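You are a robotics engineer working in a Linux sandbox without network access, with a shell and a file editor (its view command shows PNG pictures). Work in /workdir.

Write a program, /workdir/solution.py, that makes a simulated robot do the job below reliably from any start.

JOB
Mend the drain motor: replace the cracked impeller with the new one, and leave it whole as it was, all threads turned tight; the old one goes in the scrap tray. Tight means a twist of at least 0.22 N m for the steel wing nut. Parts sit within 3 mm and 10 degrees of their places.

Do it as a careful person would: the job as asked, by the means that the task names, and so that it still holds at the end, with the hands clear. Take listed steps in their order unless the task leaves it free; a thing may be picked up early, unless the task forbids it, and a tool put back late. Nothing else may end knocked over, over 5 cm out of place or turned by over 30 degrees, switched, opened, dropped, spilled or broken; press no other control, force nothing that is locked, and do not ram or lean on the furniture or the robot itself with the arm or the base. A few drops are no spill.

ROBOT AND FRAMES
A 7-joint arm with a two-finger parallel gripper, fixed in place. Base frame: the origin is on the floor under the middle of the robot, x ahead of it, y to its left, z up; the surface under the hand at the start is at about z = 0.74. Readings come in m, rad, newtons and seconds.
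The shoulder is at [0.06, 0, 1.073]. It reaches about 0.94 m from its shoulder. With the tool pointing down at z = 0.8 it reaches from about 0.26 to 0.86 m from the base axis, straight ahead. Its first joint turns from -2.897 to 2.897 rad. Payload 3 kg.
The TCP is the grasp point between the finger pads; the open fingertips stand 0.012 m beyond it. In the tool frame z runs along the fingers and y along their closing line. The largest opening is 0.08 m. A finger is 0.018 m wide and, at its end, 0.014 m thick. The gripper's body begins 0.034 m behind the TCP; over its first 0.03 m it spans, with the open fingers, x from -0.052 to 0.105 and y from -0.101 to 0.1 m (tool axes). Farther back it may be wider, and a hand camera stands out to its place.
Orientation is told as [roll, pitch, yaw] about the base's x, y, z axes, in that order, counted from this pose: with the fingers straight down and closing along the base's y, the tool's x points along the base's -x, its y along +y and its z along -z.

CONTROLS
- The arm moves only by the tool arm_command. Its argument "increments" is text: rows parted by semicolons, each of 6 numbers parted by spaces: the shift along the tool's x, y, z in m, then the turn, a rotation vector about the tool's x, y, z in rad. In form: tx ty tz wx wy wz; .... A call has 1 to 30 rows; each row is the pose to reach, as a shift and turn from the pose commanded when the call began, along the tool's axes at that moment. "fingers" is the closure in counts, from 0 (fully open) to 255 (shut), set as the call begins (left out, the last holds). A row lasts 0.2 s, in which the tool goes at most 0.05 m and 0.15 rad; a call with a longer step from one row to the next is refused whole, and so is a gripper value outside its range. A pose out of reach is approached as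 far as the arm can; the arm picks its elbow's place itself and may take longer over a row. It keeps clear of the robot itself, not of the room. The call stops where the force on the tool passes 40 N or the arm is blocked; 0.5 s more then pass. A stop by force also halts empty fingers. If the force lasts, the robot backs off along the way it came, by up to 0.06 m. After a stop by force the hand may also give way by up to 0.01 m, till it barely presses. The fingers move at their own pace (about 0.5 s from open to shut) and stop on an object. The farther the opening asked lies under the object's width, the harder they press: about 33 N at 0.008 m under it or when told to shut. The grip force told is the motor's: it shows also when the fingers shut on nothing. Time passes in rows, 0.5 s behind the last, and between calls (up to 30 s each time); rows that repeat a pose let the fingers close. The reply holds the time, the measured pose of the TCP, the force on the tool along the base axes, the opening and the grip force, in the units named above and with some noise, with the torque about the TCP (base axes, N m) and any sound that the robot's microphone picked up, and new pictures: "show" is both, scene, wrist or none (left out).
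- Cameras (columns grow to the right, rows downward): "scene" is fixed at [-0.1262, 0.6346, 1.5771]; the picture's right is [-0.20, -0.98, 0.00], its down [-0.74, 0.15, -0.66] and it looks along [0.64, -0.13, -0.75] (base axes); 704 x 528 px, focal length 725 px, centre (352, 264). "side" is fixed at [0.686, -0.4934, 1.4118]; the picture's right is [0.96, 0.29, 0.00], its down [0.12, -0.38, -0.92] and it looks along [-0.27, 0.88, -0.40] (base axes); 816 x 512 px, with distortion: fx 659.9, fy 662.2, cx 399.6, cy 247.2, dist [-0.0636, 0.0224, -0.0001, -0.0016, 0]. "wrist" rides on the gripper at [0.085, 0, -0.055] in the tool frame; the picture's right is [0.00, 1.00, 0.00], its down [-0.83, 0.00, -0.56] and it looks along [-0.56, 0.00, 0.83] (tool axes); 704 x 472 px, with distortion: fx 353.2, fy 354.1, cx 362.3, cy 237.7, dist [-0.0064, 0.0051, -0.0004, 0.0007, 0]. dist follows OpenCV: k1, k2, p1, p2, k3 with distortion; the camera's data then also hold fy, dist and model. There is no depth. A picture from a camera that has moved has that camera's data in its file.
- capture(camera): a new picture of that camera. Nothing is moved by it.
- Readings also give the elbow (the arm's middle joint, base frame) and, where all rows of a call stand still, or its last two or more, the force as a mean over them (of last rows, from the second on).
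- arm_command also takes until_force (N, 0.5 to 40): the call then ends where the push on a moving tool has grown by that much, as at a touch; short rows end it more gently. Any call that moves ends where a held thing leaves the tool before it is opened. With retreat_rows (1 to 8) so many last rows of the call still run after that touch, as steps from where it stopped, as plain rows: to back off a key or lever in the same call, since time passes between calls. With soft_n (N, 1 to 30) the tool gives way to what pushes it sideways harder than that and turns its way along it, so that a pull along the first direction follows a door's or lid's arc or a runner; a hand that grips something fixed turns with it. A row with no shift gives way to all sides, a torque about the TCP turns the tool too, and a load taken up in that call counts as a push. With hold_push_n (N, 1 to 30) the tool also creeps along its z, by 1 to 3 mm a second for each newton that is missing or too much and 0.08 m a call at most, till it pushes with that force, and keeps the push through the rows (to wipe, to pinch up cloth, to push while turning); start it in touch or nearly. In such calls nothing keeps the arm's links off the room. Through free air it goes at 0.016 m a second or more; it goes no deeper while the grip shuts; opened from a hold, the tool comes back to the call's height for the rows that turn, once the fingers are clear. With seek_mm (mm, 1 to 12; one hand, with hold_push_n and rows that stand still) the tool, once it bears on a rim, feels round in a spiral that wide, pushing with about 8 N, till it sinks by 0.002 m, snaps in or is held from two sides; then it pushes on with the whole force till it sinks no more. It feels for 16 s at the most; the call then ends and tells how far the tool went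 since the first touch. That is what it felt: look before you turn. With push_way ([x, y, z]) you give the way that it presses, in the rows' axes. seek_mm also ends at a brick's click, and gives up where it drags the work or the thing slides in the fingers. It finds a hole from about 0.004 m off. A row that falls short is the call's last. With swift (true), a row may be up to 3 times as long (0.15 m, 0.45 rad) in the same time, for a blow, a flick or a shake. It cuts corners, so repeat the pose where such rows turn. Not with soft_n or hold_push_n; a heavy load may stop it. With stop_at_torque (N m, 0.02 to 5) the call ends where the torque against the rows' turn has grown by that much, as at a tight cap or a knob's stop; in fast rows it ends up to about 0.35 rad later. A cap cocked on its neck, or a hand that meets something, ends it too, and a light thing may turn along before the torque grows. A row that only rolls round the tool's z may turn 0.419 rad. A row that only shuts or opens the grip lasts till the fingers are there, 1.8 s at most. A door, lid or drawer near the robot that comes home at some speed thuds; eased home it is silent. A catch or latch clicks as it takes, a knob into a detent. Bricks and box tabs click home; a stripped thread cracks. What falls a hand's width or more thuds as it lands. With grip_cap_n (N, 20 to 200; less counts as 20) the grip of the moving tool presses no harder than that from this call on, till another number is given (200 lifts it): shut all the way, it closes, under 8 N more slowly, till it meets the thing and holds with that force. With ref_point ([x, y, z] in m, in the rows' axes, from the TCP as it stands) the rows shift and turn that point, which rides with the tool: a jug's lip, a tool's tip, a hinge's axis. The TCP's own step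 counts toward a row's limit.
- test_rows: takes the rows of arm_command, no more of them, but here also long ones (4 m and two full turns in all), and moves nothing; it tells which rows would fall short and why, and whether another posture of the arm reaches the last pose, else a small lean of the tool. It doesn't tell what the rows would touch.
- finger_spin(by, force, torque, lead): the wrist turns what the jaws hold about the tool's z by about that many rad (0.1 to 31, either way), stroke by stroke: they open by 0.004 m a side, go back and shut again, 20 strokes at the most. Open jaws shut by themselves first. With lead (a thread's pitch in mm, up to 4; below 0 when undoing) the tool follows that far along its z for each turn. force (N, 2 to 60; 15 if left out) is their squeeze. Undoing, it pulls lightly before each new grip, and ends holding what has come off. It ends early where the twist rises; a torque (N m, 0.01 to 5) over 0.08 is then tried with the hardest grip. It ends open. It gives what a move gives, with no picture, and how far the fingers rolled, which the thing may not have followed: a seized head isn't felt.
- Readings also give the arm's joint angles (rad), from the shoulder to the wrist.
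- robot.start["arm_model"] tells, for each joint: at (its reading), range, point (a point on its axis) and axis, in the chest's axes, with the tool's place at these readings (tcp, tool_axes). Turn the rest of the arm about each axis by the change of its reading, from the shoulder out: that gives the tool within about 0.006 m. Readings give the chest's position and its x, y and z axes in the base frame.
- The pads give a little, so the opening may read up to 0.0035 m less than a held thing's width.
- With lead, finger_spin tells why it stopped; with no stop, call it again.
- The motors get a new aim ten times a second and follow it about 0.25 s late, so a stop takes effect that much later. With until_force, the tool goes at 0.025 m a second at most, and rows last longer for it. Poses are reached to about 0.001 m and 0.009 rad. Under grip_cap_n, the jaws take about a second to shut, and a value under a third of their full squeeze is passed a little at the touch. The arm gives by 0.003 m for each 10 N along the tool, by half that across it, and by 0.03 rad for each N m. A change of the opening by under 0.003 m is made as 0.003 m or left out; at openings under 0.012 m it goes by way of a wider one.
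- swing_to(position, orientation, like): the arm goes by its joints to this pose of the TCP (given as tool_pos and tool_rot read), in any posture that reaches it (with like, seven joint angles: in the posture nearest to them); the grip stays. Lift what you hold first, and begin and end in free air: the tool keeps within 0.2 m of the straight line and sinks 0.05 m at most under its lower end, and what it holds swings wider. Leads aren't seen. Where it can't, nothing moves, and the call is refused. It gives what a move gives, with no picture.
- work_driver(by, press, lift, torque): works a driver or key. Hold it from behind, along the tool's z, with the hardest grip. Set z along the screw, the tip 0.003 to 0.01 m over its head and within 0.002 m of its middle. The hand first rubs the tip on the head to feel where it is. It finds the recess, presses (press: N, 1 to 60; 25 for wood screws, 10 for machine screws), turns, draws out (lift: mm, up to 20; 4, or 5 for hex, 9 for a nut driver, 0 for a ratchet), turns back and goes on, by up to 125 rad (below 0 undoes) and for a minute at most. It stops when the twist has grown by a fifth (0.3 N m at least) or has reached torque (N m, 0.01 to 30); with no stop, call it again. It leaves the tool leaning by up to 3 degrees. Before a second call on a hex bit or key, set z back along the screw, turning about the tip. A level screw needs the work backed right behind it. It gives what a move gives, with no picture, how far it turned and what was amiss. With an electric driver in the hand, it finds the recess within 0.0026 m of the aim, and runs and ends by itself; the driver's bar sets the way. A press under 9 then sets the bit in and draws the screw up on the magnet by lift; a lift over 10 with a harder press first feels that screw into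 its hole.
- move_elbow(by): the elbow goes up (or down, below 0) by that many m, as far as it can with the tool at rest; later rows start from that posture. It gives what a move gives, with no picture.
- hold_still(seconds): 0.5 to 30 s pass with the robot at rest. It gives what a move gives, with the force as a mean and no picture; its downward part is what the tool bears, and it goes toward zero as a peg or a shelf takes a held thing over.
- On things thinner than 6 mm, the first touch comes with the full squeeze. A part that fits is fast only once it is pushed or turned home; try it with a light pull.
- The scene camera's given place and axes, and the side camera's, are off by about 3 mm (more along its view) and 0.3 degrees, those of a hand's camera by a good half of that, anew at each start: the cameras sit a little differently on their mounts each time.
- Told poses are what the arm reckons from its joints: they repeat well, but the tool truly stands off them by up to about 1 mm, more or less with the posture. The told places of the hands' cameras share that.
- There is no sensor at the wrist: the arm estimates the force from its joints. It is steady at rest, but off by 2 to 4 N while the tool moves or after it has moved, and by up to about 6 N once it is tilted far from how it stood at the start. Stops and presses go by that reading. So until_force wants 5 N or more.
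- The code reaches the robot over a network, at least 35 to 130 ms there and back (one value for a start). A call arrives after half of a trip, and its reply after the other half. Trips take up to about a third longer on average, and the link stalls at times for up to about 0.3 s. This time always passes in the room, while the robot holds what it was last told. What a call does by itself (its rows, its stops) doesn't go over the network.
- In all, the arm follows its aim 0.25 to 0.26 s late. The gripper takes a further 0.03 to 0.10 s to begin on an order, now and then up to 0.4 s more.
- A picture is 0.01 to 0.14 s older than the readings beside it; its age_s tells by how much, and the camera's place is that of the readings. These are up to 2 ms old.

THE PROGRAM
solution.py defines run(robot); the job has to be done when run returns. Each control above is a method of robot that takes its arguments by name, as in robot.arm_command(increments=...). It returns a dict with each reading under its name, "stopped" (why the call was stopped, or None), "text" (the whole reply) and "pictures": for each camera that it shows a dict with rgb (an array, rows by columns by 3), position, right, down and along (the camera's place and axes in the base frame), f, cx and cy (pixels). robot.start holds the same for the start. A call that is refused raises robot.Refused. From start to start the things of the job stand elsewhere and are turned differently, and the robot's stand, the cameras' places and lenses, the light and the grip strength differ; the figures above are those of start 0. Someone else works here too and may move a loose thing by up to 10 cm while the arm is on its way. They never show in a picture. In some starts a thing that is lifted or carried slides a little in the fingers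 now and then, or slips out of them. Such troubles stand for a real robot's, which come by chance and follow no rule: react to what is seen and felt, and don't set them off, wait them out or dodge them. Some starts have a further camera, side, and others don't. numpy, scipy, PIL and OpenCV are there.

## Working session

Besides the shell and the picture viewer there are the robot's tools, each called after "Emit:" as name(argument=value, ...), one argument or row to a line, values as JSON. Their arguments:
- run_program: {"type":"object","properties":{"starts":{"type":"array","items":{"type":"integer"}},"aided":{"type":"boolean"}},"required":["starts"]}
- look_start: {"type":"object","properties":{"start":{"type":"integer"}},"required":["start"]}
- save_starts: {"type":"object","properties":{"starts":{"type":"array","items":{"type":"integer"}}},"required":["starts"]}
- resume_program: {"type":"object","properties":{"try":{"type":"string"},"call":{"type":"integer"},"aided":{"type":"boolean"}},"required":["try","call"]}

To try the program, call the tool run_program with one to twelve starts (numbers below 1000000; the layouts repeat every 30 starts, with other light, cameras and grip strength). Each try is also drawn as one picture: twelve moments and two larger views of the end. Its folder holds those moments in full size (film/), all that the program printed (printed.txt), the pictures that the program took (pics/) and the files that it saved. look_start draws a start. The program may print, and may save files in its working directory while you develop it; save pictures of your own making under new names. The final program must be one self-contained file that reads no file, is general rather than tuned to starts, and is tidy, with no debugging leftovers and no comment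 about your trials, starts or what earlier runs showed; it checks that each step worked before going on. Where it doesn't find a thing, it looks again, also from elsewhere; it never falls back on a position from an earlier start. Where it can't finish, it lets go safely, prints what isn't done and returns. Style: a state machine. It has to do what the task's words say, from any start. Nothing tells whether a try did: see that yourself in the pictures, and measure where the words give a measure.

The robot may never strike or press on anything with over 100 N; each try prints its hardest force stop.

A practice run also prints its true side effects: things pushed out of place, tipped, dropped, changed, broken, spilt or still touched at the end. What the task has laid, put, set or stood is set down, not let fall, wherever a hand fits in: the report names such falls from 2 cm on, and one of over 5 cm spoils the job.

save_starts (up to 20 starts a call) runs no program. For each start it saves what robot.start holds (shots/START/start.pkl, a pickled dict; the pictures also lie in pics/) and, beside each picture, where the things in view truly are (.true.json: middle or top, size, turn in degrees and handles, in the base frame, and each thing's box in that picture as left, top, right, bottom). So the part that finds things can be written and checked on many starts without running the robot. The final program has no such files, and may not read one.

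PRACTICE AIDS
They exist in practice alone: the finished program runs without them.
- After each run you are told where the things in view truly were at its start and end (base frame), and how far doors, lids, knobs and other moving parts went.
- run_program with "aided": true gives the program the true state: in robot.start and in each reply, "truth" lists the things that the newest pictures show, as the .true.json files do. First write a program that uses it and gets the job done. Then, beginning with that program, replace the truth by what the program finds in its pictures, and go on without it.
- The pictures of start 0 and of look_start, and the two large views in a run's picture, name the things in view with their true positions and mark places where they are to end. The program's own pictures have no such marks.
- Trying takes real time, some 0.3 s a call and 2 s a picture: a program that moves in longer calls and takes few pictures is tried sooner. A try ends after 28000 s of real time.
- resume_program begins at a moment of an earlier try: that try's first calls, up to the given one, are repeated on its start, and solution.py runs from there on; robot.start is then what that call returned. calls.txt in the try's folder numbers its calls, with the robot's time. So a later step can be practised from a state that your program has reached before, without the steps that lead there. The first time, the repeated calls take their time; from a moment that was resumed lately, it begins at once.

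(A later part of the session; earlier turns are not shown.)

```bash
cd /workdir; ls runs | tail -3; cut -c1-220 runs/014_start2/log.txt | head -120
```

```text
014_start2
014_start3
014_start4
   0.0 s  find_pump 
      #3 pic [('new impel', [0.379, 0.508, 0.754], 31.0, 0), ('impeller ', [0.179, 0.611, 0.859], -45.0, 0), ('steel win', [0.15, 0.663, 0.872], -45.0, 0), ('steel win', [0.232, 0.581, 0.872], -45.0, 0)]
   7.0 s  calibrate 
      #5 pic [('new impel', [0.379, 0.508, 0.754], 31.0, 0), ('impeller ', [0.179, 0.611, 0.859], -45.0, 0), ('steel win', [0.15, 0.663, 0.872], -45.0, 0), ('steel win', [0.232, 0.581, 0.872], -45.0, 0), ('cracked i', [0
      #7 pic [('new impel', [0.379, 0.508, 0.754], 31.0, 0), ('impeller ', [0.179, 0.611, 0.859], -45.0, 0), ('steel win', [0.15, 0.663, 0.872], -45.0, 0), ('steel win', [0.232, 0.581, 0.872], -45.0, 0)]
      #9 pic [('new impel', [0.379, 0.508, 0.754], 31.0, 0), ('impeller ', [0.179, 0.611, 0.859], -45.0, 0), ('steel win', [0.15, 0.663, 0.872], -45.0, 0), ('steel win', [0.232, 0.581, 0.872], -45.0, 0), ('cracked i', [0
      pump [0.1896 0.6215] 44.74 [-0.1  2.9 -5.4]
  20.1 s  map_bench 
      leaflets [(array([ 0.147, -0.035]), np.float64(-8.0)), (array([ 0.171, -0.494]), np.float64(0.0))]
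      hunt scrap tray 0.47 [0.82, 0.76, 0.61] [0.276  0.4523 0.74  ] -35.6
      hunt new impeller 0.47 [0.63, 0.63, 0.62] [0.3767 0.5061 0.74  ] -59.3
  20.1 s  choose 
  20.1 s  grasp left wing nut
      grip 14.8 True [90.  0.]
      #11 pic [('new impel', [0.379, 0.508, 0.754], 31.0, 0), ('impeller ', [0.179, 0.611, 0.859], -45.0, 0), ('steel win', [0.15, 0.663, 0.872], -45.0, 0), ('steel win', [0.232, 0.581, 0.872], -45.0, 0), ('cracked i', [
      spot left wing nut 0.012 [0.53, 0.47, 0.4] [0.1526 0.6618 0.862 ] 50.6
      grip 14.8 True [96.  0.]
  35.4 s  unscrew left wing nut
      pull 0.1 [0.6, -0.6, -8.5] 0.0135
      pull 0.0 [2.9, 7.1, -5.3] 0.0132
      pull 0.0 [0.1, -0.3, -8.1] 0.0132
      pull 0.1 [1.0, 1.3, -3.9] 0.0132
      pull 0.0 [0.9, 4.3, -5.3] 0.0132
      pull 0.0 [1.6, 1.8, -6.1] 0.0132
      pull 0.0 [2.1, 5.9, -6.4] 0.0132
      pull 0.0 [0.4, 1.3, -7.9] 0.0132
      pull 0.0 [-1.6, 0.0, -9.2] 0.0132
      pull 0.0 [-1.2, 1.0, -8.9] 0.0132
      pull 0.0 [0.8, 6.0, -7.8] 0.0132
      pull 0.0 [3.8, 1.5, -6.9] 0.0132
      pull 2.6 [1.1, -0.6, -1.0] 0.0132
 139.0 s  lift left wing nut
      #79 pic [('new impel', [0.379, 0.508, 0.754], 31.0, 0), ('impeller ', [0.18, 0.611, 0.859], -45.0, 0), ('steel win', [0.149, 0.663, 0.9], 37.0, 0), ('steel win', [0.232, 0.581, 0.872], -45.0, 0)]
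      hold left wing nut 0.48 0.68 [ 0.6 -0.6 -0.5] [ 0.    -0.002  0.014] 0.0132
 141.3 s  park left wing nut
      #81 pic [('new impel', [0.379, 0.508, 0.754], 31.0, 0), ('impeller ', [0.18, 0.611, 0.859], -45.0, 0), ('steel win', [0.069, 0.502, 0.799], 15.0, 0), ('steel win', [0.232, 0.581, 0.872], -45.0, 0)]
      hold left wing nut 0.54 0.65 [ 1.1 -0.5 -0.5] [ 0.001 -0.021  0.019] 0.0132
      #83 stop: stopped in row 10: the force on the tool changed by as much as was asked; the commanded pose now lies on the r
      down True 0.6
 150.6 s  confirm left wing nut
      #86 pic [('new impel', [0.379, 0.508, 0.754], 31.0, 0), ('impeller ', [0.18, 0.611, 0.859], -45.0, 0), ('steel win', [0.07, 0.502, 0.75], 15.0, 0), ('steel win', [0.232, 0.581, 0.872], -45.0, 0)]
      spot left wing nut 0.012 [0.6, 0.45, 0.43] [0.0691 0.5015 0.74  ] -74.7
      free [0.2 0.1 1.1] 0.021 [-0.1701 -0.0584 -0.122 ]
 151.5 s  choose left wing nut
 151.5 s  grasp right wing nut
      grip 14.8 True [90.  0.]
      #88 pic [('new impel', [0.379, 0.508, 0.754], 31.0, 0), ('impeller ', [0.18, 0.611, 0.859], -45.0, 0), ('steel win', [0.07, 0.502, 0.75], 15.0, 0), ('steel win', [0.232, 0.581, 0.872], -45.0, 0)]
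      spot right wing nut 0.012 [0.39, 0.38, 0.35] [0.235  0.5798 0.862 ] 50.6
      hunt right wing nut 0.2 [0.46, 0.44, 0.42] [0.281  0.5429 0.74  ] 45.1
      #90 pic [('new impel', [0.379, 0.508, 0.754], 31.0, 0), ('impeller ', [0.18, 0.611, 0.859], -45.0, 0), ('steel win', [0.07, 0.502, 0.75], 15.0, 0), ('steel win', [0.232, 0.581, 0.872], -45.0, 0)]
      hunt right wing nut 0.2 [0.48, 0.46, 0.41] [0.2774 0.5441 0.74  ] 45.0
          trouble: the hand has no room at the right wing nut
 175.4 s  recover right wing nut
      recover time_s: 175.4
tool_pos: [0.2298, 0.5796, 1.0502]
tool_rot: [0.0, -0.002, 2.07]
force: [0.7, 0.1, -1.4]
mean force: [0.64, 0.16, -1.38]
wrist_torque: [0.14, 0.08, 0.35]
width: 0.0302
finger_force: 0.1
joint angles: [0.367, 0.325, 1.009, 1.878, -0.305, 1.105, -0.579]
elbow: [0.168, 0.116, 1.359]
joints allow a turn about the tool's z of: [2.793, -3.491]
chest position: [0.0001, -0.0001, 1.0728]
chest axes: [[1.0, 0.0, 0.0], [0.0, 1.0, 0.0], [0.0, 0.0, 1.0]]
      #91 pic [('new impel', [0.379, 0.508, 0.754], 31.0, 0), ('impeller ', [0.18, 0.611, 0.859], -45.0, 0), ('steel win', [0.07, 0.502, 0.75], 15.0, 0), ('steel win', [0.232, 0.581, 0.872], -45.0, 0)]
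      #92 pic [('new impel', [0.379, 0.508, 0.754], 31.0, 0), ('impeller ', [0.18, 0.611, 0.859], -45.0, 0), ('steel win', [0.07, 0.502, 0.75], 15.0, 0), ('steel win', [0.232, 0.581, 0.872], -45.0, 0)]
      #93 pic [('new impel', [0.379, 0.508, 0.754], 31.0, 0), ('impeller ', [0.18, 0.611, 0.859], -45.0, 0), ('steel win', [0.07, 0.502, 0.75], 15.0, 0), ('steel win', [0.232, 0.581, 0.872], -45.0, 0)]
      #95 pic [('new impel', [0.379, 0.508, 0.754], 31.0, 0), ('impeller ', [0.18, 0.611, 0.859], -45.0, 0), ('steel win', [0.07, 0.502, 0.75], 15.0, 0), ('steel win', [0.232, 0.581, 0.872], -45.0, 0), ('cracked i', [0.1
      #96 pic [('new impel', [0.379, 0.508, 0.754], 31.0, 0), ('impeller ', [0.18, 0.611, 0.859], -45.0, 0), ('steel win', [0.07, 0.502, 0.75], 15.0, 0), ('steel win', [0.232, 0.581, 0.872], -45.0, 0), ('cracked i', [0.1
      #97 pic [('new impel', [0.379, 0.508, 0.754], 31.0, 0), ('impeller ', [0.18, 0.611, 0.859], -45.0, 0), ('steel win', [0.07, 0.502, 0.75], 15.0, 0), ('steel win', [0.232, 0.581, 0.872], -45.0, 0), ('cracked i', [0.1
```

```bash
cd /workdir && wc -l src/*.py && cat mk.sh && cat src/a_head.py src/b_geom.py src/c_models.py
```

```text
   23 src/a_head.py
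  173 src/b_geom.py
   82 src/c_models.py
  244 src/d_view.py
  123 src/e_arm.py
  154 src/f_plan.py
  366 src/g_job.py
   25 src/x_survey.py
   35 src/z_dev.py
 1225 total
cd /workdir; cat src/{a_head,b_geom,c_models,d_view,e_arm,f_plan,g_job,z_dev}.py > solution.py; python3 -m py_compile solution.py
"""Mends the drain motor: swaps its cracked impeller for the new one.

The parts are found by matching edge models of them against camera pictures.
A state machine takes the pump apart, changes the impeller and builds the pump
up again; each state checks its result by sight or by feel.
"""
from dataclasses import dataclass
from enum import Enum
from itertools import chain, product

import cv2
import numpy as np
from scipy.spatial.transform import Rotation

MM = 0.001
UP = np.array([0.0, 0.0, 1.0])
LEVEL = np.array([1.0, 1.0, 0.0])
BENCH = 0.74

# How far a pose may be off before a fit: shift along and turn about x, y, z.
ON_A_LEVEL = np.array([0.02, 0.02, 0.0, 0.0, 0.0, 0.3])
IN_THE_FINGERS = np.array([0.004, 0.0005, 0.004, 0.01, 0.2, 0.2])
MOUNT_SPREAD = np.array([0.003, 0.003, 0.005, 0.005, 0.005, 0.005])


# ---------------------------------------------------------------- geometry

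def pose(position=(0.0, 0.0, 0.0), yaw=0.0, rotvec=None):
    """A 4 x 4 pose from a position and either a yaw or a rotation vector."""
    matrix = np.eye(4)
    matrix[:3, :3] = Rotation.from_rotvec(yaw * UP if rotvec is None else rotvec).as_matrix()
    matrix[:3, 3] = position
    return matrix


def apply(matrix, points):
    return np.asarray(points) @ matrix[:3, :3].T + matrix[:3, 3]


def shifted(matrix, shift):
    return pose(shift) @ matrix


def nudged(matrix, change):
    """The pose shifted by change[:3] and turned in place by change[3:], in base axes."""
    result = pose(rotvec=change[3:]) @ matrix
    result[:3, 3] = matrix[:3, 3] + change[:3]
    return result


def turn_of(matrix):
    return Rotation.from_matrix(matrix[:3, :3]).as_rotvec()


def yaw_of(matrix):
    return np.arctan2(matrix[1, 0], matrix[0, 0])


def tilt_of(matrix):
    return np.arccos(np.clip(matrix[2, 2], -1, 1))


def apart(first, second):
    """The level distance between two poses."""
    return np.linalg.norm(first[:2, 3] - second[:2, 3])


def wrap(angle, period=2 * np.pi):
    return (angle + period / 2) % period - period / 2


def unit(vectors):
    return vectors / np.maximum(np.linalg.norm(vectors, axis=-1, keepdims=True), 1e-12)


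def grid(centre, radius, step):
    """Level points in a circle round a centre."""
    line = np.arange(-np.floor(radius / step), np.floor(radius / step) + 1) * step
    points = np.stack(np.meshgrid(line, line, [0.0]), axis=-1).reshape(-1, 3)
    return points[np.linalg.norm(points, axis=1) <= radius] + [centre[0], centre[1], 0.0]


class Prism:
    """A convex outline drawn out along one axis; lengths are given in mm."""

    def __init__(self, outline, low, high, axis=2, tint=0, smooth=False, drawn=True):
        outline = np.asarray(outline, float) * MM
        order = np.roll([0, 1, 2], axis + 1)
        count = len(outline)
        bottom = np.c_[outline, np.full(count, low * MM)]
        top = np.c_[outline, np.full(count, high * MM)]
        side = np.roll(outline, -1, axis=0) - outline
        outward = np.c_[unit(np.c_[side[:, 1], -side[:, 0]]), np.zeros(count)]
        caps = np.tile(UP, (count, 1))
        self.corners = np.r_[bottom, top][:, order]
        self.normals = np.r_[outward, [UP, -UP]][:, order]
        self.offsets = np.r_[np.sum(outward * bottom, axis=1), high * MM, -low * MM]
        self.starts = np.r_[top, bottom, bottom][:, order]
        self.ends = np.r_[np.roll(top, -1, axis=0), np.roll(bottom, -1, axis=0), top][:, order]
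        self.faces = np.stack([np.r_[outward, outward, outward][:, order],
                               np.r_[caps, -caps, np.roll(outward, 1, axis=0)][:, order]])
        self.sharp = np.r_[np.ones(2 * count, bool), np.full(count, not smooth)]
        self.flat, self.tint, self.drawn = high == low, tint, drawn

    def samples(self, spacing):
        """Points along the edges with their tangents, their two faces and their kind."""
        edges = np.arange(len(self.starts) // (3 if self.flat else 1))
        along = self.ends - self.starts
        counts = np.maximum(1, np.round(np.linalg.norm(along[edges], axis=1) / spacing)).astype(int)
        index = np.repeat(edges, counts)
        share = np.concatenate([(np.arange(count) + 0.5) / count for count in counts])
        points = self.starts[index] + share[:, None] * along[index]
        inner = points + 0.2 * (self.corners.mean(axis=0) - points)
        return (points, unit(along[index]), self.faces[0, index], self.faces[1, index],
                self.sharp[index], inner, np.full(len(index), self.tint))

    def blocks(self, eye, points):
        """Which of the points this prism hides from the eye."""
        rate = (points - eye) @ self.normals.T
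        room = self.offsets - 0.25 * MM - self.normals @ eye
        cut = room / np.where(np.abs(rate) < 1e-12, 1e-12, rate)
        enter = np.where(rate < 0, cut, 0.0).max(axis=1)
        leave = np.where(rate < 0, 1.0, cut).min(axis=1)
        return enter < np.minimum(leave, 1.0)

    def distance(self, points):
        """A lower bound of the points' distance from the prism, below 0 inside it."""
        return (points @ self.normals.T - self.offsets).max(axis=-1)


def box(x, y, z, **options):
    return Prism([(x[0], y[0]), (x[1], y[0]), (x[1], y[1]), (x[0], y[1])], *z, **options)


def rod(radius, low, high, at=(0, 0), **options):
    angles = np.linspace(0, 2 * np.pi, 32 if radius > 8 else 20, endpoint=False)
    return Prism(at + radius * np.c_[np.cos(angles), np.sin(angles)], low, high, smooth=True, **options)


def disc(radius, height, at=(0, 0), **options):
    return rod(radius, height, height, at, **options)


def mirrored(outline):
    return (np.asarray(outline) * [-1, 1])[::-1]


class Shape:
    """A rigid part made of prisms, with sample points along its edges."""

    def __init__(self, prisms, spacing):
        self.solids = [prism for prism in prisms if not prism.flat]
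        drawn = [prism.samples(spacing * MM) for prism in prisms if prism.drawn]
        (self.points, self.tangents, self.left, self.right,
         self.sharp, self.inner, self.tints) = map(np.concatenate, zip(*drawn))
        self.corners = np.concatenate([solid.corners for solid in self.solids])
        frame = np.concatenate([self.corners, *(solid.samples(4 * MM)[0] for solid in self.solids)])
        self.frame = frame[np.unique(np.round(frame / (3 * MM)), axis=0, return_index=True)[1]]
        self.low, self.high = self.corners.min(axis=0), self.corners.max(axis=0)
        self.radius = np.linalg.norm(self.high - self.low) / 2

    def hides(self, placed, eye, points):
        back = np.linalg.inv(placed)
        eye, points = apply(back, eye), apply(back, points)
        return np.any([solid.blocks(eye, points) for solid in self.solids], axis=0)

    def distance(self, placed, points, limit=0.05):
        """Each point's distance from the part, as far as the limit."""
        points = apply(np.linalg.inv(placed), points)
        near = np.all((points > self.low - limit) & (points < self.high + limit), axis=1)
        result = np.full(len(points), limit)
        if near.any():
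            result[near] = np.minimum(limit, np.min([solid.distance(points[near]) for solid in self.solids], axis=0))
        return result

    def facing_edges(self, placed, eye):
        """Indices of the edge samples that are creases or contours as seen from the eye."""
        towards = apply(np.linalg.inv(placed), eye) - self.points
        left = np.sum(towards * self.left, axis=1) > 0
        right = np.sum(towards * self.right, axis=1) > 0
        return np.flatnonzero(np.where(self.sharp, left | right, left != right))


def gap(movers, obstacles, limit=0.03):
    """The least distance between two lists of (shape, pose), as far as the limit."""
    least = limit
    for shape, placed in movers:
        for other, where in obstacles:
            near = other.distance(where, apply(placed, shape.frame), limit).min()
            if near < limit or shape.radius > other.radius:
                least = min(least, near, shape.distance(placed, apply(where, other.frame), limit).min())
    return least


def lowest(things):
    return min(apply(placed, shape.corners)[:, 2].min() for shape, placed in things)


# ------------------------------------------------------------------ models
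# The pump's frame has its origin on the bench under the shaft, and x away from the outlet.
# The hand's frame has its origin at the TCP, z up the wrist and x away from the camera.

GREY, RED, YELLOW, BROWN, ANY = 1, 2, 4, 8, 16
SIDES = (1, -1)
PLATE_TOP, STUD_SPACING, STUD_TOP, SHAFT_FOOT, SHAFT_TOP, NUT_SEAT = 84, 58, 132.7, 86, 103.5, 122


def stand_prisms():
    prisms = [box((-48, 48), (-80, 80), (0, 12.4)), box((-38, 33), (-31, 31), (12, 60), drawn=False),
              rod(42, 76, PLATE_TOP), disc(31.8, 84.3), disc(38.2, 84.3), disc(7.2, SHAFT_FOOT),
              box((-3, 3), (-3, 3), (SHAFT_FOOT, SHAFT_TOP)), box((-56, -39), (-7, 7), (77, PLATE_TOP), tint=YELLOW)]
    for side in SIDES:
        prisms += [disc(3.6, 12.9, (37.7, side * 69)), disc(3.6, 12.9, (-37.7, side * 69)),
                   box((-33.4, 33.4), sorted((side * 30.7, side * 54.8)), (12.4, 61)),
                   box((-10.4, 10.4), sorted((side * 38, side * 68.2)), (76, PLATE_TOP)),
                   rod(2.9, PLATE_TOP, STUD_TOP, (0, side * STUD_SPACING))]
    return prisms


def cover_prisms(foot=0):
    top = foot + 37.7
    prisms = [rod(39, foot, top, tint=GREY), rod(14.3, top, foot + 70, tint=GREY), disc(10.9, foot + 70),
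              rod(11.1, -70, -36, (0, foot + 18), axis=0), rod(12.1, -64, -56, (0, foot + 18), axis=0, tint=YELLOW)]
    for side in SIDES:
        prisms += [rod(9.9, foot, top, (0, side * STUD_SPACING), tint=GREY), disc(3.7, top, (0, side * STUD_SPACING)),
                   box((-3, 3), sorted((side * 37, side * 50)), (foot, top))]
    return prisms


def nut_prisms():
    wing = [(6.2, 1.7), (12.6, 3.7), (18.9, 12.1), (19.1, 21), (14.2, 21), (5.6, 11)]
    return [rod(7.3, 0, 10.9), disc(3.5, 10.9),
            Prism(wing, -1.4, 1.4, axis=0), Prism(mirrored(wing), -1.4, 1.4, axis=0)]


def impeller_prisms(tint):
    prisms = [rod(26, 0, 2.2, tint=tint), box((-7.2, 7.2), (-7.2, 7.2), (2.2, 28), tint=tint)]
    for side in SIDES:
        span = sorted((side * 7.2, side * 25.8))
        prisms += [box(span, (-1.4, 1.4), (2.2, 14.3)), box((-1.4, 1.4), span, (2.2, 14.3))]
    return prisms


def tray_prisms():
    def rim(half_x, half_y, radius):
        angles = (np.arange(4)[:, None] + np.linspace(0, 1, 4)).ravel() * np.pi / 2
        corners = np.repeat([(1, 1), (-1, 1), (-1, -1), (1, -1)], 4, axis=0) * [half_x - radius, half_y - radius]
        return Prism(corners + radius * np.c_[np.cos(angles), np.sin(angles)], 27, 27, tint=RED)

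    prisms = [rim(58.3, 43.5, 11), box((-58, 58), (-43, 43), (0, 4), drawn=False)]
    for side in SIDES:
        prisms += [box(sorted((side * 55, side * 59)), (-44, 44), (0, 26), drawn=False),
                   box((-59, 59), sorted((side * 40, side * 44)), (0, 26), drawn=False)]
    return prisms


def finger_prisms(pad=0):
    return [box((-9 - pad, 9 + pad), (0, 14 + pad), (-12 - pad, 9 + pad)),
            Prism([(0, 9), (15 + pad, 5), (27 + pad, 36), (9, 36)], -10 - pad, 10 + pad, axis=0)]


STAND = Shape(stand_prisms(), 3)
COVER = Shape(cover_prisms(), 3)
PUMP = Shape(stand_prisms() + cover_prisms(PLATE_TOP), 3)
NUT = Shape(nut_prisms(), 1)
OLD_IMPELLER = Shape(impeller_prisms(BROWN), 2)
NEW_IMPELLER = Shape(impeller_prisms(GREY), 2)
TRAY = Shape(tray_prisms(), 3)
LEAFLET = Shape([Prism([(0, 0), (265, 139), (0, 193)], -210, 210, axis=1)], 20)
FINGER = Shape(finger_prisms(), 20)
FINGER_SHADOW = Shape(finger_prisms(1), 20)
HAND = Shape([box((-21, 21), (-103, 103), (34, 60)), box((-32, 32), (-103, 103), (50, 125)),
              box((30, 52), (-17, 17), (45, 85)), box((-105, -68), (-13, 13), (42, 83)),
              box((-90, -30), (-13, 13), (70, 105)), box((-40, 40), (0, 90), (115, 150)), rod(48, 105, 260)], 20)


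def fingers_at(hand, opening, shape=FINGER):
    return [(shape, hand @ pose(yaw=turn) @ pose((0, opening / 2, 0))) for turn in (0, np.pi)]
```

```bash
cd /workdir && cat src/d_view.py src/e_arm.py
```

```text
# ------------------------------------------------------------------ vision

class View:
    """One picture, freed of distortion, with its camera, its edges and its colours."""

    BINS = 12
    EDGE = 0.02
    WOOD = (0.19, 0.29)     # the bench's log(red / green) and log(green / blue), to balance the colours by

    def __init__(self, picture, mount=np.eye(4), blockers=(), frame=np.eye(4)):
        self.focal = np.array([picture["f"], picture.get("fy", picture["f"])])
        self.centre = np.array([picture["cx"], picture["cy"]]) - 0.5
        lens = np.array([[self.focal[0], 0, self.centre[0]], [0, self.focal[1], self.centre[1]], [0, 0, 1]])
        rgb = np.asarray(picture["rgb"], np.float32)
        self.size = np.array(rgb.shape[1::-1])
        maps = cv2.initUndistortRectifyMap(lens, np.array(picture.get("dist", np.zeros(5)), float),
                                           None, lens, rgb.shape[1::-1], cv2.CV_32FC1)
        rgb = cv2.remap(rgb, *maps, cv2.INTER_CUBIC, borderMode=cv2.BORDER_REPLICATE)
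        self.rgb = cv2.GaussianBlur(np.clip(rgb, 0, 255), (0, 0), 0.8)
        told = pose(picture["position"])
        told[:3, :3] = np.array([picture["right"], picture["down"], picture["along"]]).T
        self.told = np.linalg.inv(frame) @ told
        self.camera = self.told @ mount
        self.blockers = list(blockers)
        tone = np.log(self.rgb + 30)
        self.dx = cv2.Sobel(tone, cv2.CV_32F, 1, 0, scale=1 / 8)
        self.dy = cv2.Sobel(tone, cv2.CV_32F, 0, 1, scale=1 / 8)
        red, green, blue = np.moveaxis(np.log(self.rgb + 4), -1, 0)
        warm, sandy = red - green, green - blue
        wood = (np.abs(warm - self.WOOD[0]) < 0.12) & (np.abs(sandy - self.WOOD[1]) < 0.13)
        if wood.mean() > 0.1:
            warm, sandy = warm - np.median(warm[wood]) + self.WOOD[0], sandy - np.median(sandy[wood]) + self.WOOD[1]
        self.tints = (ANY + GREY * ((warm + sandy < 0.27) & (np.abs(warm) < 0.2)) + RED * (warm > 0.55)
                      + YELLOW * ((sandy > 0.5) & (warm < 0.4) & (warm > 0) & (sandy > 2 * warm))
                      + BROWN * ((warm > 0.1) & (warm < 0.4) & (sandy > 0.18))).astype(np.uint8)
        self._responses = {}

    @property
    def eye(self):
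        return self.camera[:3, 3]

    def project(self, points, camera=None):
        camera = self.camera if camera is None else camera
        local = (points - camera[:3, 3]) @ camera[:3, :3]
        return self.centre + self.focal * local[..., :2] / np.maximum(local[..., 2:], 1e-3)

    def scale(self, point):
        """Pixels per metre at a point."""
        return self.focal[0] / max((point - self.eye) @ self.camera[:3, 2], 0.03)

    def inside(self, pixels, border=3):
        return np.all((pixels >= border) & (pixels < self.size - 1 - border), axis=-1)

    def cells(self, pixels):
        column, row = np.moveaxis(np.clip(np.round(pixels), 0, self.size - 1).astype(int), -1, 0)
        return row, column

    def tinted(self, points, tint):
        """Which points are in the picture at a spot of this colour."""
        pixels = self.project(points)
        return self.inside(pixels) & (self.tints[self.cells(pixels)] & tint > 0)

    def shows(self, points, blockers=()):
        """Which points lie in the picture and are not hidden."""
        seen = self.inside(self.project(points))
        for shape, where in (*self.blockers, *blockers):
            seen[seen] = ~shape.hides(where, self.eye, points[seen])
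        return seen

    def outline(self, shape, placed, blockers=(), most=600):
        """The part's visible edge samples: their indices, pixels and normals, and the share in view."""
        index = shape.facing_edges(placed, self.eye)
        index = index[np.linspace(0, len(index) - 1, min(len(index), most)).astype(int)]
        index = index[~shape.hides(placed, self.eye, apply(placed, shape.points[index]))]
        seen = self.shows(apply(placed, shape.points[index]), blockers)
        index = index[seen]
        pixels = self.project(apply(placed, shape.points[index]))
        along = unit(self.project(apply(placed, shape.points[index] + 0.1 * MM * shape.tangents[index])) - pixels)
        return index, pixels, np.c_[-along[:, 1], along[:, 0]], seen.sum() / max(len(seen), 1)

    def responses(self, slack):
        """For each edge direction, how much it stands out within so many pixels."""
        if slack not in self._responses:
            xx, xy, yy = (np.mean(a * b, axis=2) for a, b in ((self.dx, self.dx), (self.dx, self.dy), (self.dy, self.dy)))
            strength = np.sqrt(xx + yy)
            strength = strength ** 2 / (strength ** 2 + self.EDGE ** 2)
            direction = np.arctan2(2 * xy, xx - yy)
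            patch = np.ones((2 * slack + 1, 2 * slack + 1), np.uint8)
            maps = np.array([cv2.dilate(strength * np.maximum(np.cos(direction - angle), 0) ** 4, patch)
                             for angle in np.arange(self.BINS, dtype=np.float32) * 2 * np.pi / self.BINS])
            self._responses[slack] = maps - 0.7 * maps.mean(axis=0)
        return self._responses[slack]

    def nearest_edges(self, pixels, normals, reach):
        """Offsets along the normals to the likeliest edges, and the trust in each."""
        steps = np.arange(-reach - 1, reach + 1.01, 0.5)
        lines = (pixels[:, None] + steps[:, None] * normals[:, None]).astype(np.float32)
        dx, dy = (cv2.remap(image, lines, None, cv2.INTER_LINEAR) for image in (self.dx, self.dy))
        nx, ny = normals[:, :1, None], normals[:, 1:, None]
        across = np.sqrt(np.mean((dx * nx + dy * ny) ** 2, axis=2))
        along = np.sqrt(np.mean((dx * ny - dy * nx) ** 2, axis=2))
        before, middle, after = across[:, :-2], across[:, 1:-1], across[:, 2:]
        peak = (middle >= before) & (middle > after) & (middle > 1.5 * along[:, 1:-1])
        strength = peak * middle / (middle + self.EDGE)
        best = np.argmax(strength * np.exp(-0.5 * (steps[1:-1] / reach) ** 2), axis=1)
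        at = np.arange(len(pixels)), best
        bend = np.minimum(before[at] - 2 * middle[at] + after[at], -1e-9)
        return steps[1:-1][best] + 0.25 * np.clip((before[at] - after[at]) / bend, -1, 1), strength[at]

    def tint_share(self, shape, index, inner):
        """The share of the part's coloured samples that show their colour at the given points."""
        tints = shape.tints[index]
        hits = (self.tints[self.cells(self.project(inner))] & tints) > 0
        return (hits.sum(axis=-1) + 1) / (np.count_nonzero(tints) + 1)

    def match(self, shape, placed, blockers=()):
        """How well the picture bears out the part at this pose, from 0 to 1."""
        index, pixels, normals, share = self.outline(shape, placed, blockers)
        if len(index) < 20:
            return 0.0
        leeway = 0.8 + 0.3 * MM * self.scale(placed[:3, 3])
        offsets, trust = self.nearest_edges(pixels, normals, np.ceil(2 * leeway))
        edges = np.mean(np.minimum(trust / 0.4, 1) * np.exp(-0.5 * (offsets / leeway) ** 2))
        return edges * self.tint_share(shape, index, apply(placed, shape.inner[index])) ** 0.5 * min(1, share / 0.4)


def refine(views, shape, placed, spread, slack, blockers=(), mount=None):
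    """Fits a part's pose to the edges in the views.

    spread tells how far the pose may be off (shift and turn, base axes) and slack
    how far its edges may be, in metres. With a mount, the hand camera's mount is
    fitted too. Gives the pose and the mount.
    """
    spread = np.r_[spread, MOUNT_SPREAD if mount is not None else np.zeros(6)]
    free = np.flatnonzero(spread)
    change = np.zeros(12)

    def posed(values):
        return nudged(placed, values[:6]), None if mount is None else nudged(mount, values[6:])

    def pixels_of(view, points, values):
        where, mounted = posed(values)
        return view.project(apply(where, points), None if mounted is None else view.told @ mounted)

    for share in (1, 1, 0.5, 0.25, 0, 0):
        where, mounted = posed(change)
        rows = []
        for view in views:
            if mounted is not None:
                view.camera = view.told @ mounted
            index, pixels, normals, _ = view.outline(shape, where, blockers)
            if len(index):
                reach = np.ceil(max(2, share * slack * view.scale(where[:3, 3])))
                offsets, trust = view.nearest_edges(pixels, normals, reach)
                slopes = [np.sum((pixels_of(view, shape.points[index], change + 1e-6 * step) - pixels) * normals, axis=1)
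                          for step in np.eye(12)[free]]
                rows.append((np.transpose(slopes) / 1e-6, offsets, trust, np.full(len(index), reach)))
        if not rows:
            break
        slopes, offsets, trust, reach = map(np.concatenate, zip(*rows))
        step = np.zeros(len(free))
        for width in (1.0, 0.6, 0.4, 0.4, 0.4):
            weights = trust ** 2 / (1 + ((slopes @ step - offsets) / (width * reach)) ** 2) ** 2 / reach ** 2
            step = np.linalg.solve(slopes.T @ (slopes * weights[:, None]) + np.diag(spread[free] ** -2.0),
                                   slopes.T @ (weights * offsets) - change[free] / spread[free] ** 2)
        change[free] += step
    return posed(change)


def search(view, shape, anchor, rests, centre, radius, blockers=(), tries=6):
    """Looks for a part in a circle; gives (match, pose) pairs, the best first.

    rests are the poses that the part may have, up to a level shift. anchor is a
    point of the part and the colour that the picture must show there.
    """
    step = min(0.07 * shape.radius, 8 * MM)
    spots = grid(centre, radius, step)
    point, tint = anchor
    coloured = cv2.dilate(view.tints & tint, np.ones((3, 3), np.uint8))
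    tiles, found = {}, []
    for rest in rests:
        offset = apply(rest, np.asarray(point) * MM)
        level = round(offset[2], 3)
        if level not in tiles:
            likely = spots[coloured[view.cells(view.project(spots + level * UP))] > 0]
            likely = likely[view.shows(likely + level * UP, blockers)]
            tile = np.unique(np.round(likely / (0.25 * (view.eye[2] - level))), axis=0, return_inverse=True)[1].ravel()
            tiles[level] = [likely[tile == number] for number in np.unique(tile)]
        for places in tiles[level]:
            middle = places.mean(axis=0)
            placed = shifted(rest, middle - offset * LEVEL)
            index, _, normals, _ = view.outline(shape, placed, most=240)
            if len(index) < 20:
                continue
            shifts = (places - middle)[:, None]
            pixels = view.project(apply(placed, shape.points[index]) + shifts)
            bins = np.round(np.arctan2(normals[:, 1], normals[:, 0]) * view.BINS / np.pi).astype(int) % view.BINS
            slack = int(np.ceil(1.5 ** np.round(np.log(0.7 * step * view.scale(placed[:3, 3])) / np.log(1.5))))
            scores = np.mean(view.responses(slack)[(bins, *view.cells(pixels))] * view.inside(pixels), axis=1)
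            scores *= view.tint_share(shape, index, apply(placed, shape.inner[index]) + shifts)
            found.append((scores.max(), shifted(placed, shifts[scores.argmax(), 0])))
    chosen = []
    for _, placed in sorted(found, key=lambda pair: -pair[0]):
        if len(chosen) < tries and all(apart(placed, other) > 4 * step or np.linalg.norm(
                turn_of(placed @ np.linalg.inv(other))) > 0.3 for other in chosen):
            chosen.append(placed)
    fitted = [refine([view], shape, placed, ON_A_LEVEL, 2 * step, blockers)[0] for placed in chosen]
    return sorted(((view.match(shape, placed, blockers), placed) for placed in fitted), key=lambda pair: -pair[0])


def upright(height, period, middle=0.0, step=0.13):
    """Standing poses at this height, for all yaws of one period."""
    count = int(np.ceil(period / step))
    return [pose(height * UP, middle + period * (number / count - 0.5)) for number in range(count)]


def find_leaflets(views, pump):
    """The leaflets behind the pump, by the long edges where the bench turns white."""
    step = 3 * MM
    depths, widths = np.arange(0.06, 0.33, step), np.arange(-0.8, 0.5, step)
    points = apply(pump, np.stack(np.meshgrid(depths, widths, [0.0], indexing="ij"), axis=-1)[:, :, 0])
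    before, behind = (points + pump[:3, 0] * shift for shift in (-7 * MM, 5 * MM))
    edge = np.any([view.tinted(before, BROWN) & view.tinted(behind, GREY) for view in views], axis=0)
    bench = np.any([view.tinted(behind, BROWN) for view in views], axis=0)
    evidence = np.float32(np.where(edge, 1.0, -0.5 * bench))
    length = int((LEAFLET.high[1] - LEAFLET.low[1]) / step)
    leaflets = []
    for _ in range(2):
        lines = []
        for yaw in np.radians(np.arange(-10, 10.5, 1.0)):
            line = np.zeros((2 * int(length * 0.1) + 1, length), np.float32)
            across = np.arange(length)
            line[len(line) // 2 - np.round(np.tan(yaw) * (across - length // 2)).astype(int), across] = 1 / length
            support = cv2.filter2D(evidence, -1, line, borderType=cv2.BORDER_CONSTANT)
            support = cv2.blur(support, (1, 3))
            row, column = np.unravel_index(support.argmax(), support.shape)
            lines.append((support[row, column], depths[row], widths[column], yaw))
        support, depth, width, yaw = max(lines)
        if support > 0.15:
            leaflets.append((LEAFLET, pump @ pose((depth, width, 0), yaw)))
            evidence[:, np.abs(widths - width) < LEAFLET.high[1]] = -0.2
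    return leaflets


# --------------------------------------------------------------------- arm

class Trouble(Exception):
    """A step did not work out."""


class Arm:
    """Moves the hand by poses and keeps track of the pose that was last commanded."""

    TOOL_AXES = np.array([-1.0, 1.0, -1.0])
    ROW_SHIFT, ROW_TURN, ROW_ROLL, MOST_ROWS = 0.04, 0.13, 0.4, 30
    WRIST_UP, WRIST_ASIDE, REACH = 0.21, 0.088, (0.2, 0.705)
    ROLL_MARGIN = 0.45

    def __init__(self, robot):
        self.robot = robot
        model = robot.start["arm_model"]
        self.shoulder = np.add(robot.start["chest position"], model["point"][0])
        self.roll_middle = np.mean(model["range"][6])
        self.roll_room = np.ptp(model["range"][6]) / 2 - self.ROLL_MARGIN
        self.read(robot.start)
        self.aim = self.hand
        self.opening = self.width

    def read(self, reply):
        self.reply = reply
        self.hand = pose(reply["tool_pos"], rotvec=Rotation.from_euler("xyz", reply["tool_rot"]).as_rotvec())
        self.width = reply["width"]
        return reply

    def azimuth(self, hand):
        return np.arctan2(*(hand[:3, 3] - self.shoulder)[1::-1])

    def easy_yaw(self, hand):
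        """The yaw at which the wrist joint is in the middle of its range at this place."""
        return self.azimuth(hand) - self.roll_middle

    def roll_off(self, hand):
        return wrap(yaw_of(hand) - self.easy_yaw(hand))

    def reaches(self, hand):
        shoulder = apply(np.linalg.inv(hand), self.shoulder)
        reach = np.hypot(np.linalg.norm(shoulder[:2]) - self.WRIST_ASIDE, shoulder[2] - self.WRIST_UP)
        return self.REACH[0] < reach < self.REACH[1] and abs(self.roll_off(hand)) < self.roll_room

    def line(self, start, end, shift=ROW_SHIFT, turn=ROW_TURN):
        """Poses along a straight move, turning the way that the wrist joint allows."""
        swing = wrap(self.azimuth(end) - self.azimuth(start)) + self.roll_off(end) - self.roll_off(start)
        lean = turn_of(np.linalg.inv(pose(yaw=swing) @ start) @ end)
        way = end[:3, 3] - start[:3, 3]
        count = int(max(1, np.ceil(np.linalg.norm(way) / shift), np.ceil((abs(swing) + np.linalg.norm(lean)) / turn)))
        return [nudged(start, share * np.r_[way, swing * UP]) @ pose(rotvec=share * lean)
                for share in np.arange(1, count + 1) / count]

    @staticmethod
    def arc(start, axis, angle, rise, step=ROW_TURN):
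        """Poses of a screw motion about the z of the pose axis."""
        count = int(max(1, np.ceil(abs(angle) / step)))
        return [axis @ pose(share * rise * UP, share * angle) @ np.linalg.inv(axis) @ start
                for share in np.arange(1, count + 1) / count]

    def follow(self, poses, opening=None, **options):
        """Runs through the poses; tells whether something stopped the move."""
        if opening is not None:
            self.opening = opening
            options["fingers"] = int(round(255 * (1 - opening / 0.08)))
        while poses:
            back, rows = np.linalg.inv(self.aim), []
            for target in poses[:self.MOST_ROWS]:
                step = back @ target
                turn = turn_of(step)
                if rows and np.linalg.norm(turn - rows[-1][1]) > np.pi:
                    turn -= 2 * np.pi * unit(turn)
                rows.append((step[:3, 3], turn))
                if np.linalg.norm(turn) > 3.2:
                    break
            text = "; ".join(" ".join(f"{value:.6f}" for value in np.ravel(row * self.TOOL_AXES)) for row in rows)
            stopped = self.read(self.robot.arm_command(increments=text, **options))["stopped"]
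            self.aim = self.hand if stopped or "hold_push_n" in options else poses[len(rows) - 1]
            if stopped:
                return True
            poses = poses[len(rows):]
        return False

    def move(self, *targets, opening=None):
        """Moves through free air by way of the targets."""
        poses = []
        for start, end in zip((self.aim, *targets), targets):
            poses += self.line(start, end) + [end]
        stopped = self.follow(poses, opening)
        error = np.r_[self.hand[:3, 3] - self.aim[:3, 3], turn_of(self.hand @ np.linalg.inv(self.aim))]
        if stopped or np.linalg.norm(error[:3]) > 5 * MM or np.linalg.norm(error[3:]) > 0.05:
            self.aim = self.hand
            raise Trouble(f"the hand did not arrive ({self.reply['stopped']})")
        self.aim = nudged(self.aim, 0.4 * error)

    def feel(self, target, force=6):
        """Moves slowly towards the target; tells whether the hand touched something."""
        return self.follow(self.line(self.aim, target, shift=4 * MM), until_force=force)

    def seek(self, force):
        """Feels round for the way down."""
        way = self.aim[:3, :3].T @ -UP * self.TOOL_AXES
        self.follow([self.aim] * 5, hold_push_n=force, seek_mm=4, push_way=[float(value) for value in way])

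    def grip(self, opening):
        self.follow([self.aim], opening)

    def twist(self):
        """The torque about the upright that the resting hand bears."""
        return np.mean([self.read(self.robot.hold_still(seconds=0.5))["wrist_torque"][2] for _ in range(2)])

    def raise_elbow(self):
        """Brings the elbow back up where it has drifted to one side."""
        aside = np.cross(unit((self.hand[:3, 3] - self.shoulder) * LEVEL), self.reply["elbow"] - self.shoulder)[2]
        if abs(aside) > 0.12:
            self.read(self.robot.move_elbow(by=0.3))

    def picture(self):
        self.follow([self.aim], show="wrist")
        return self.reply["pictures"]["wrist"]
```

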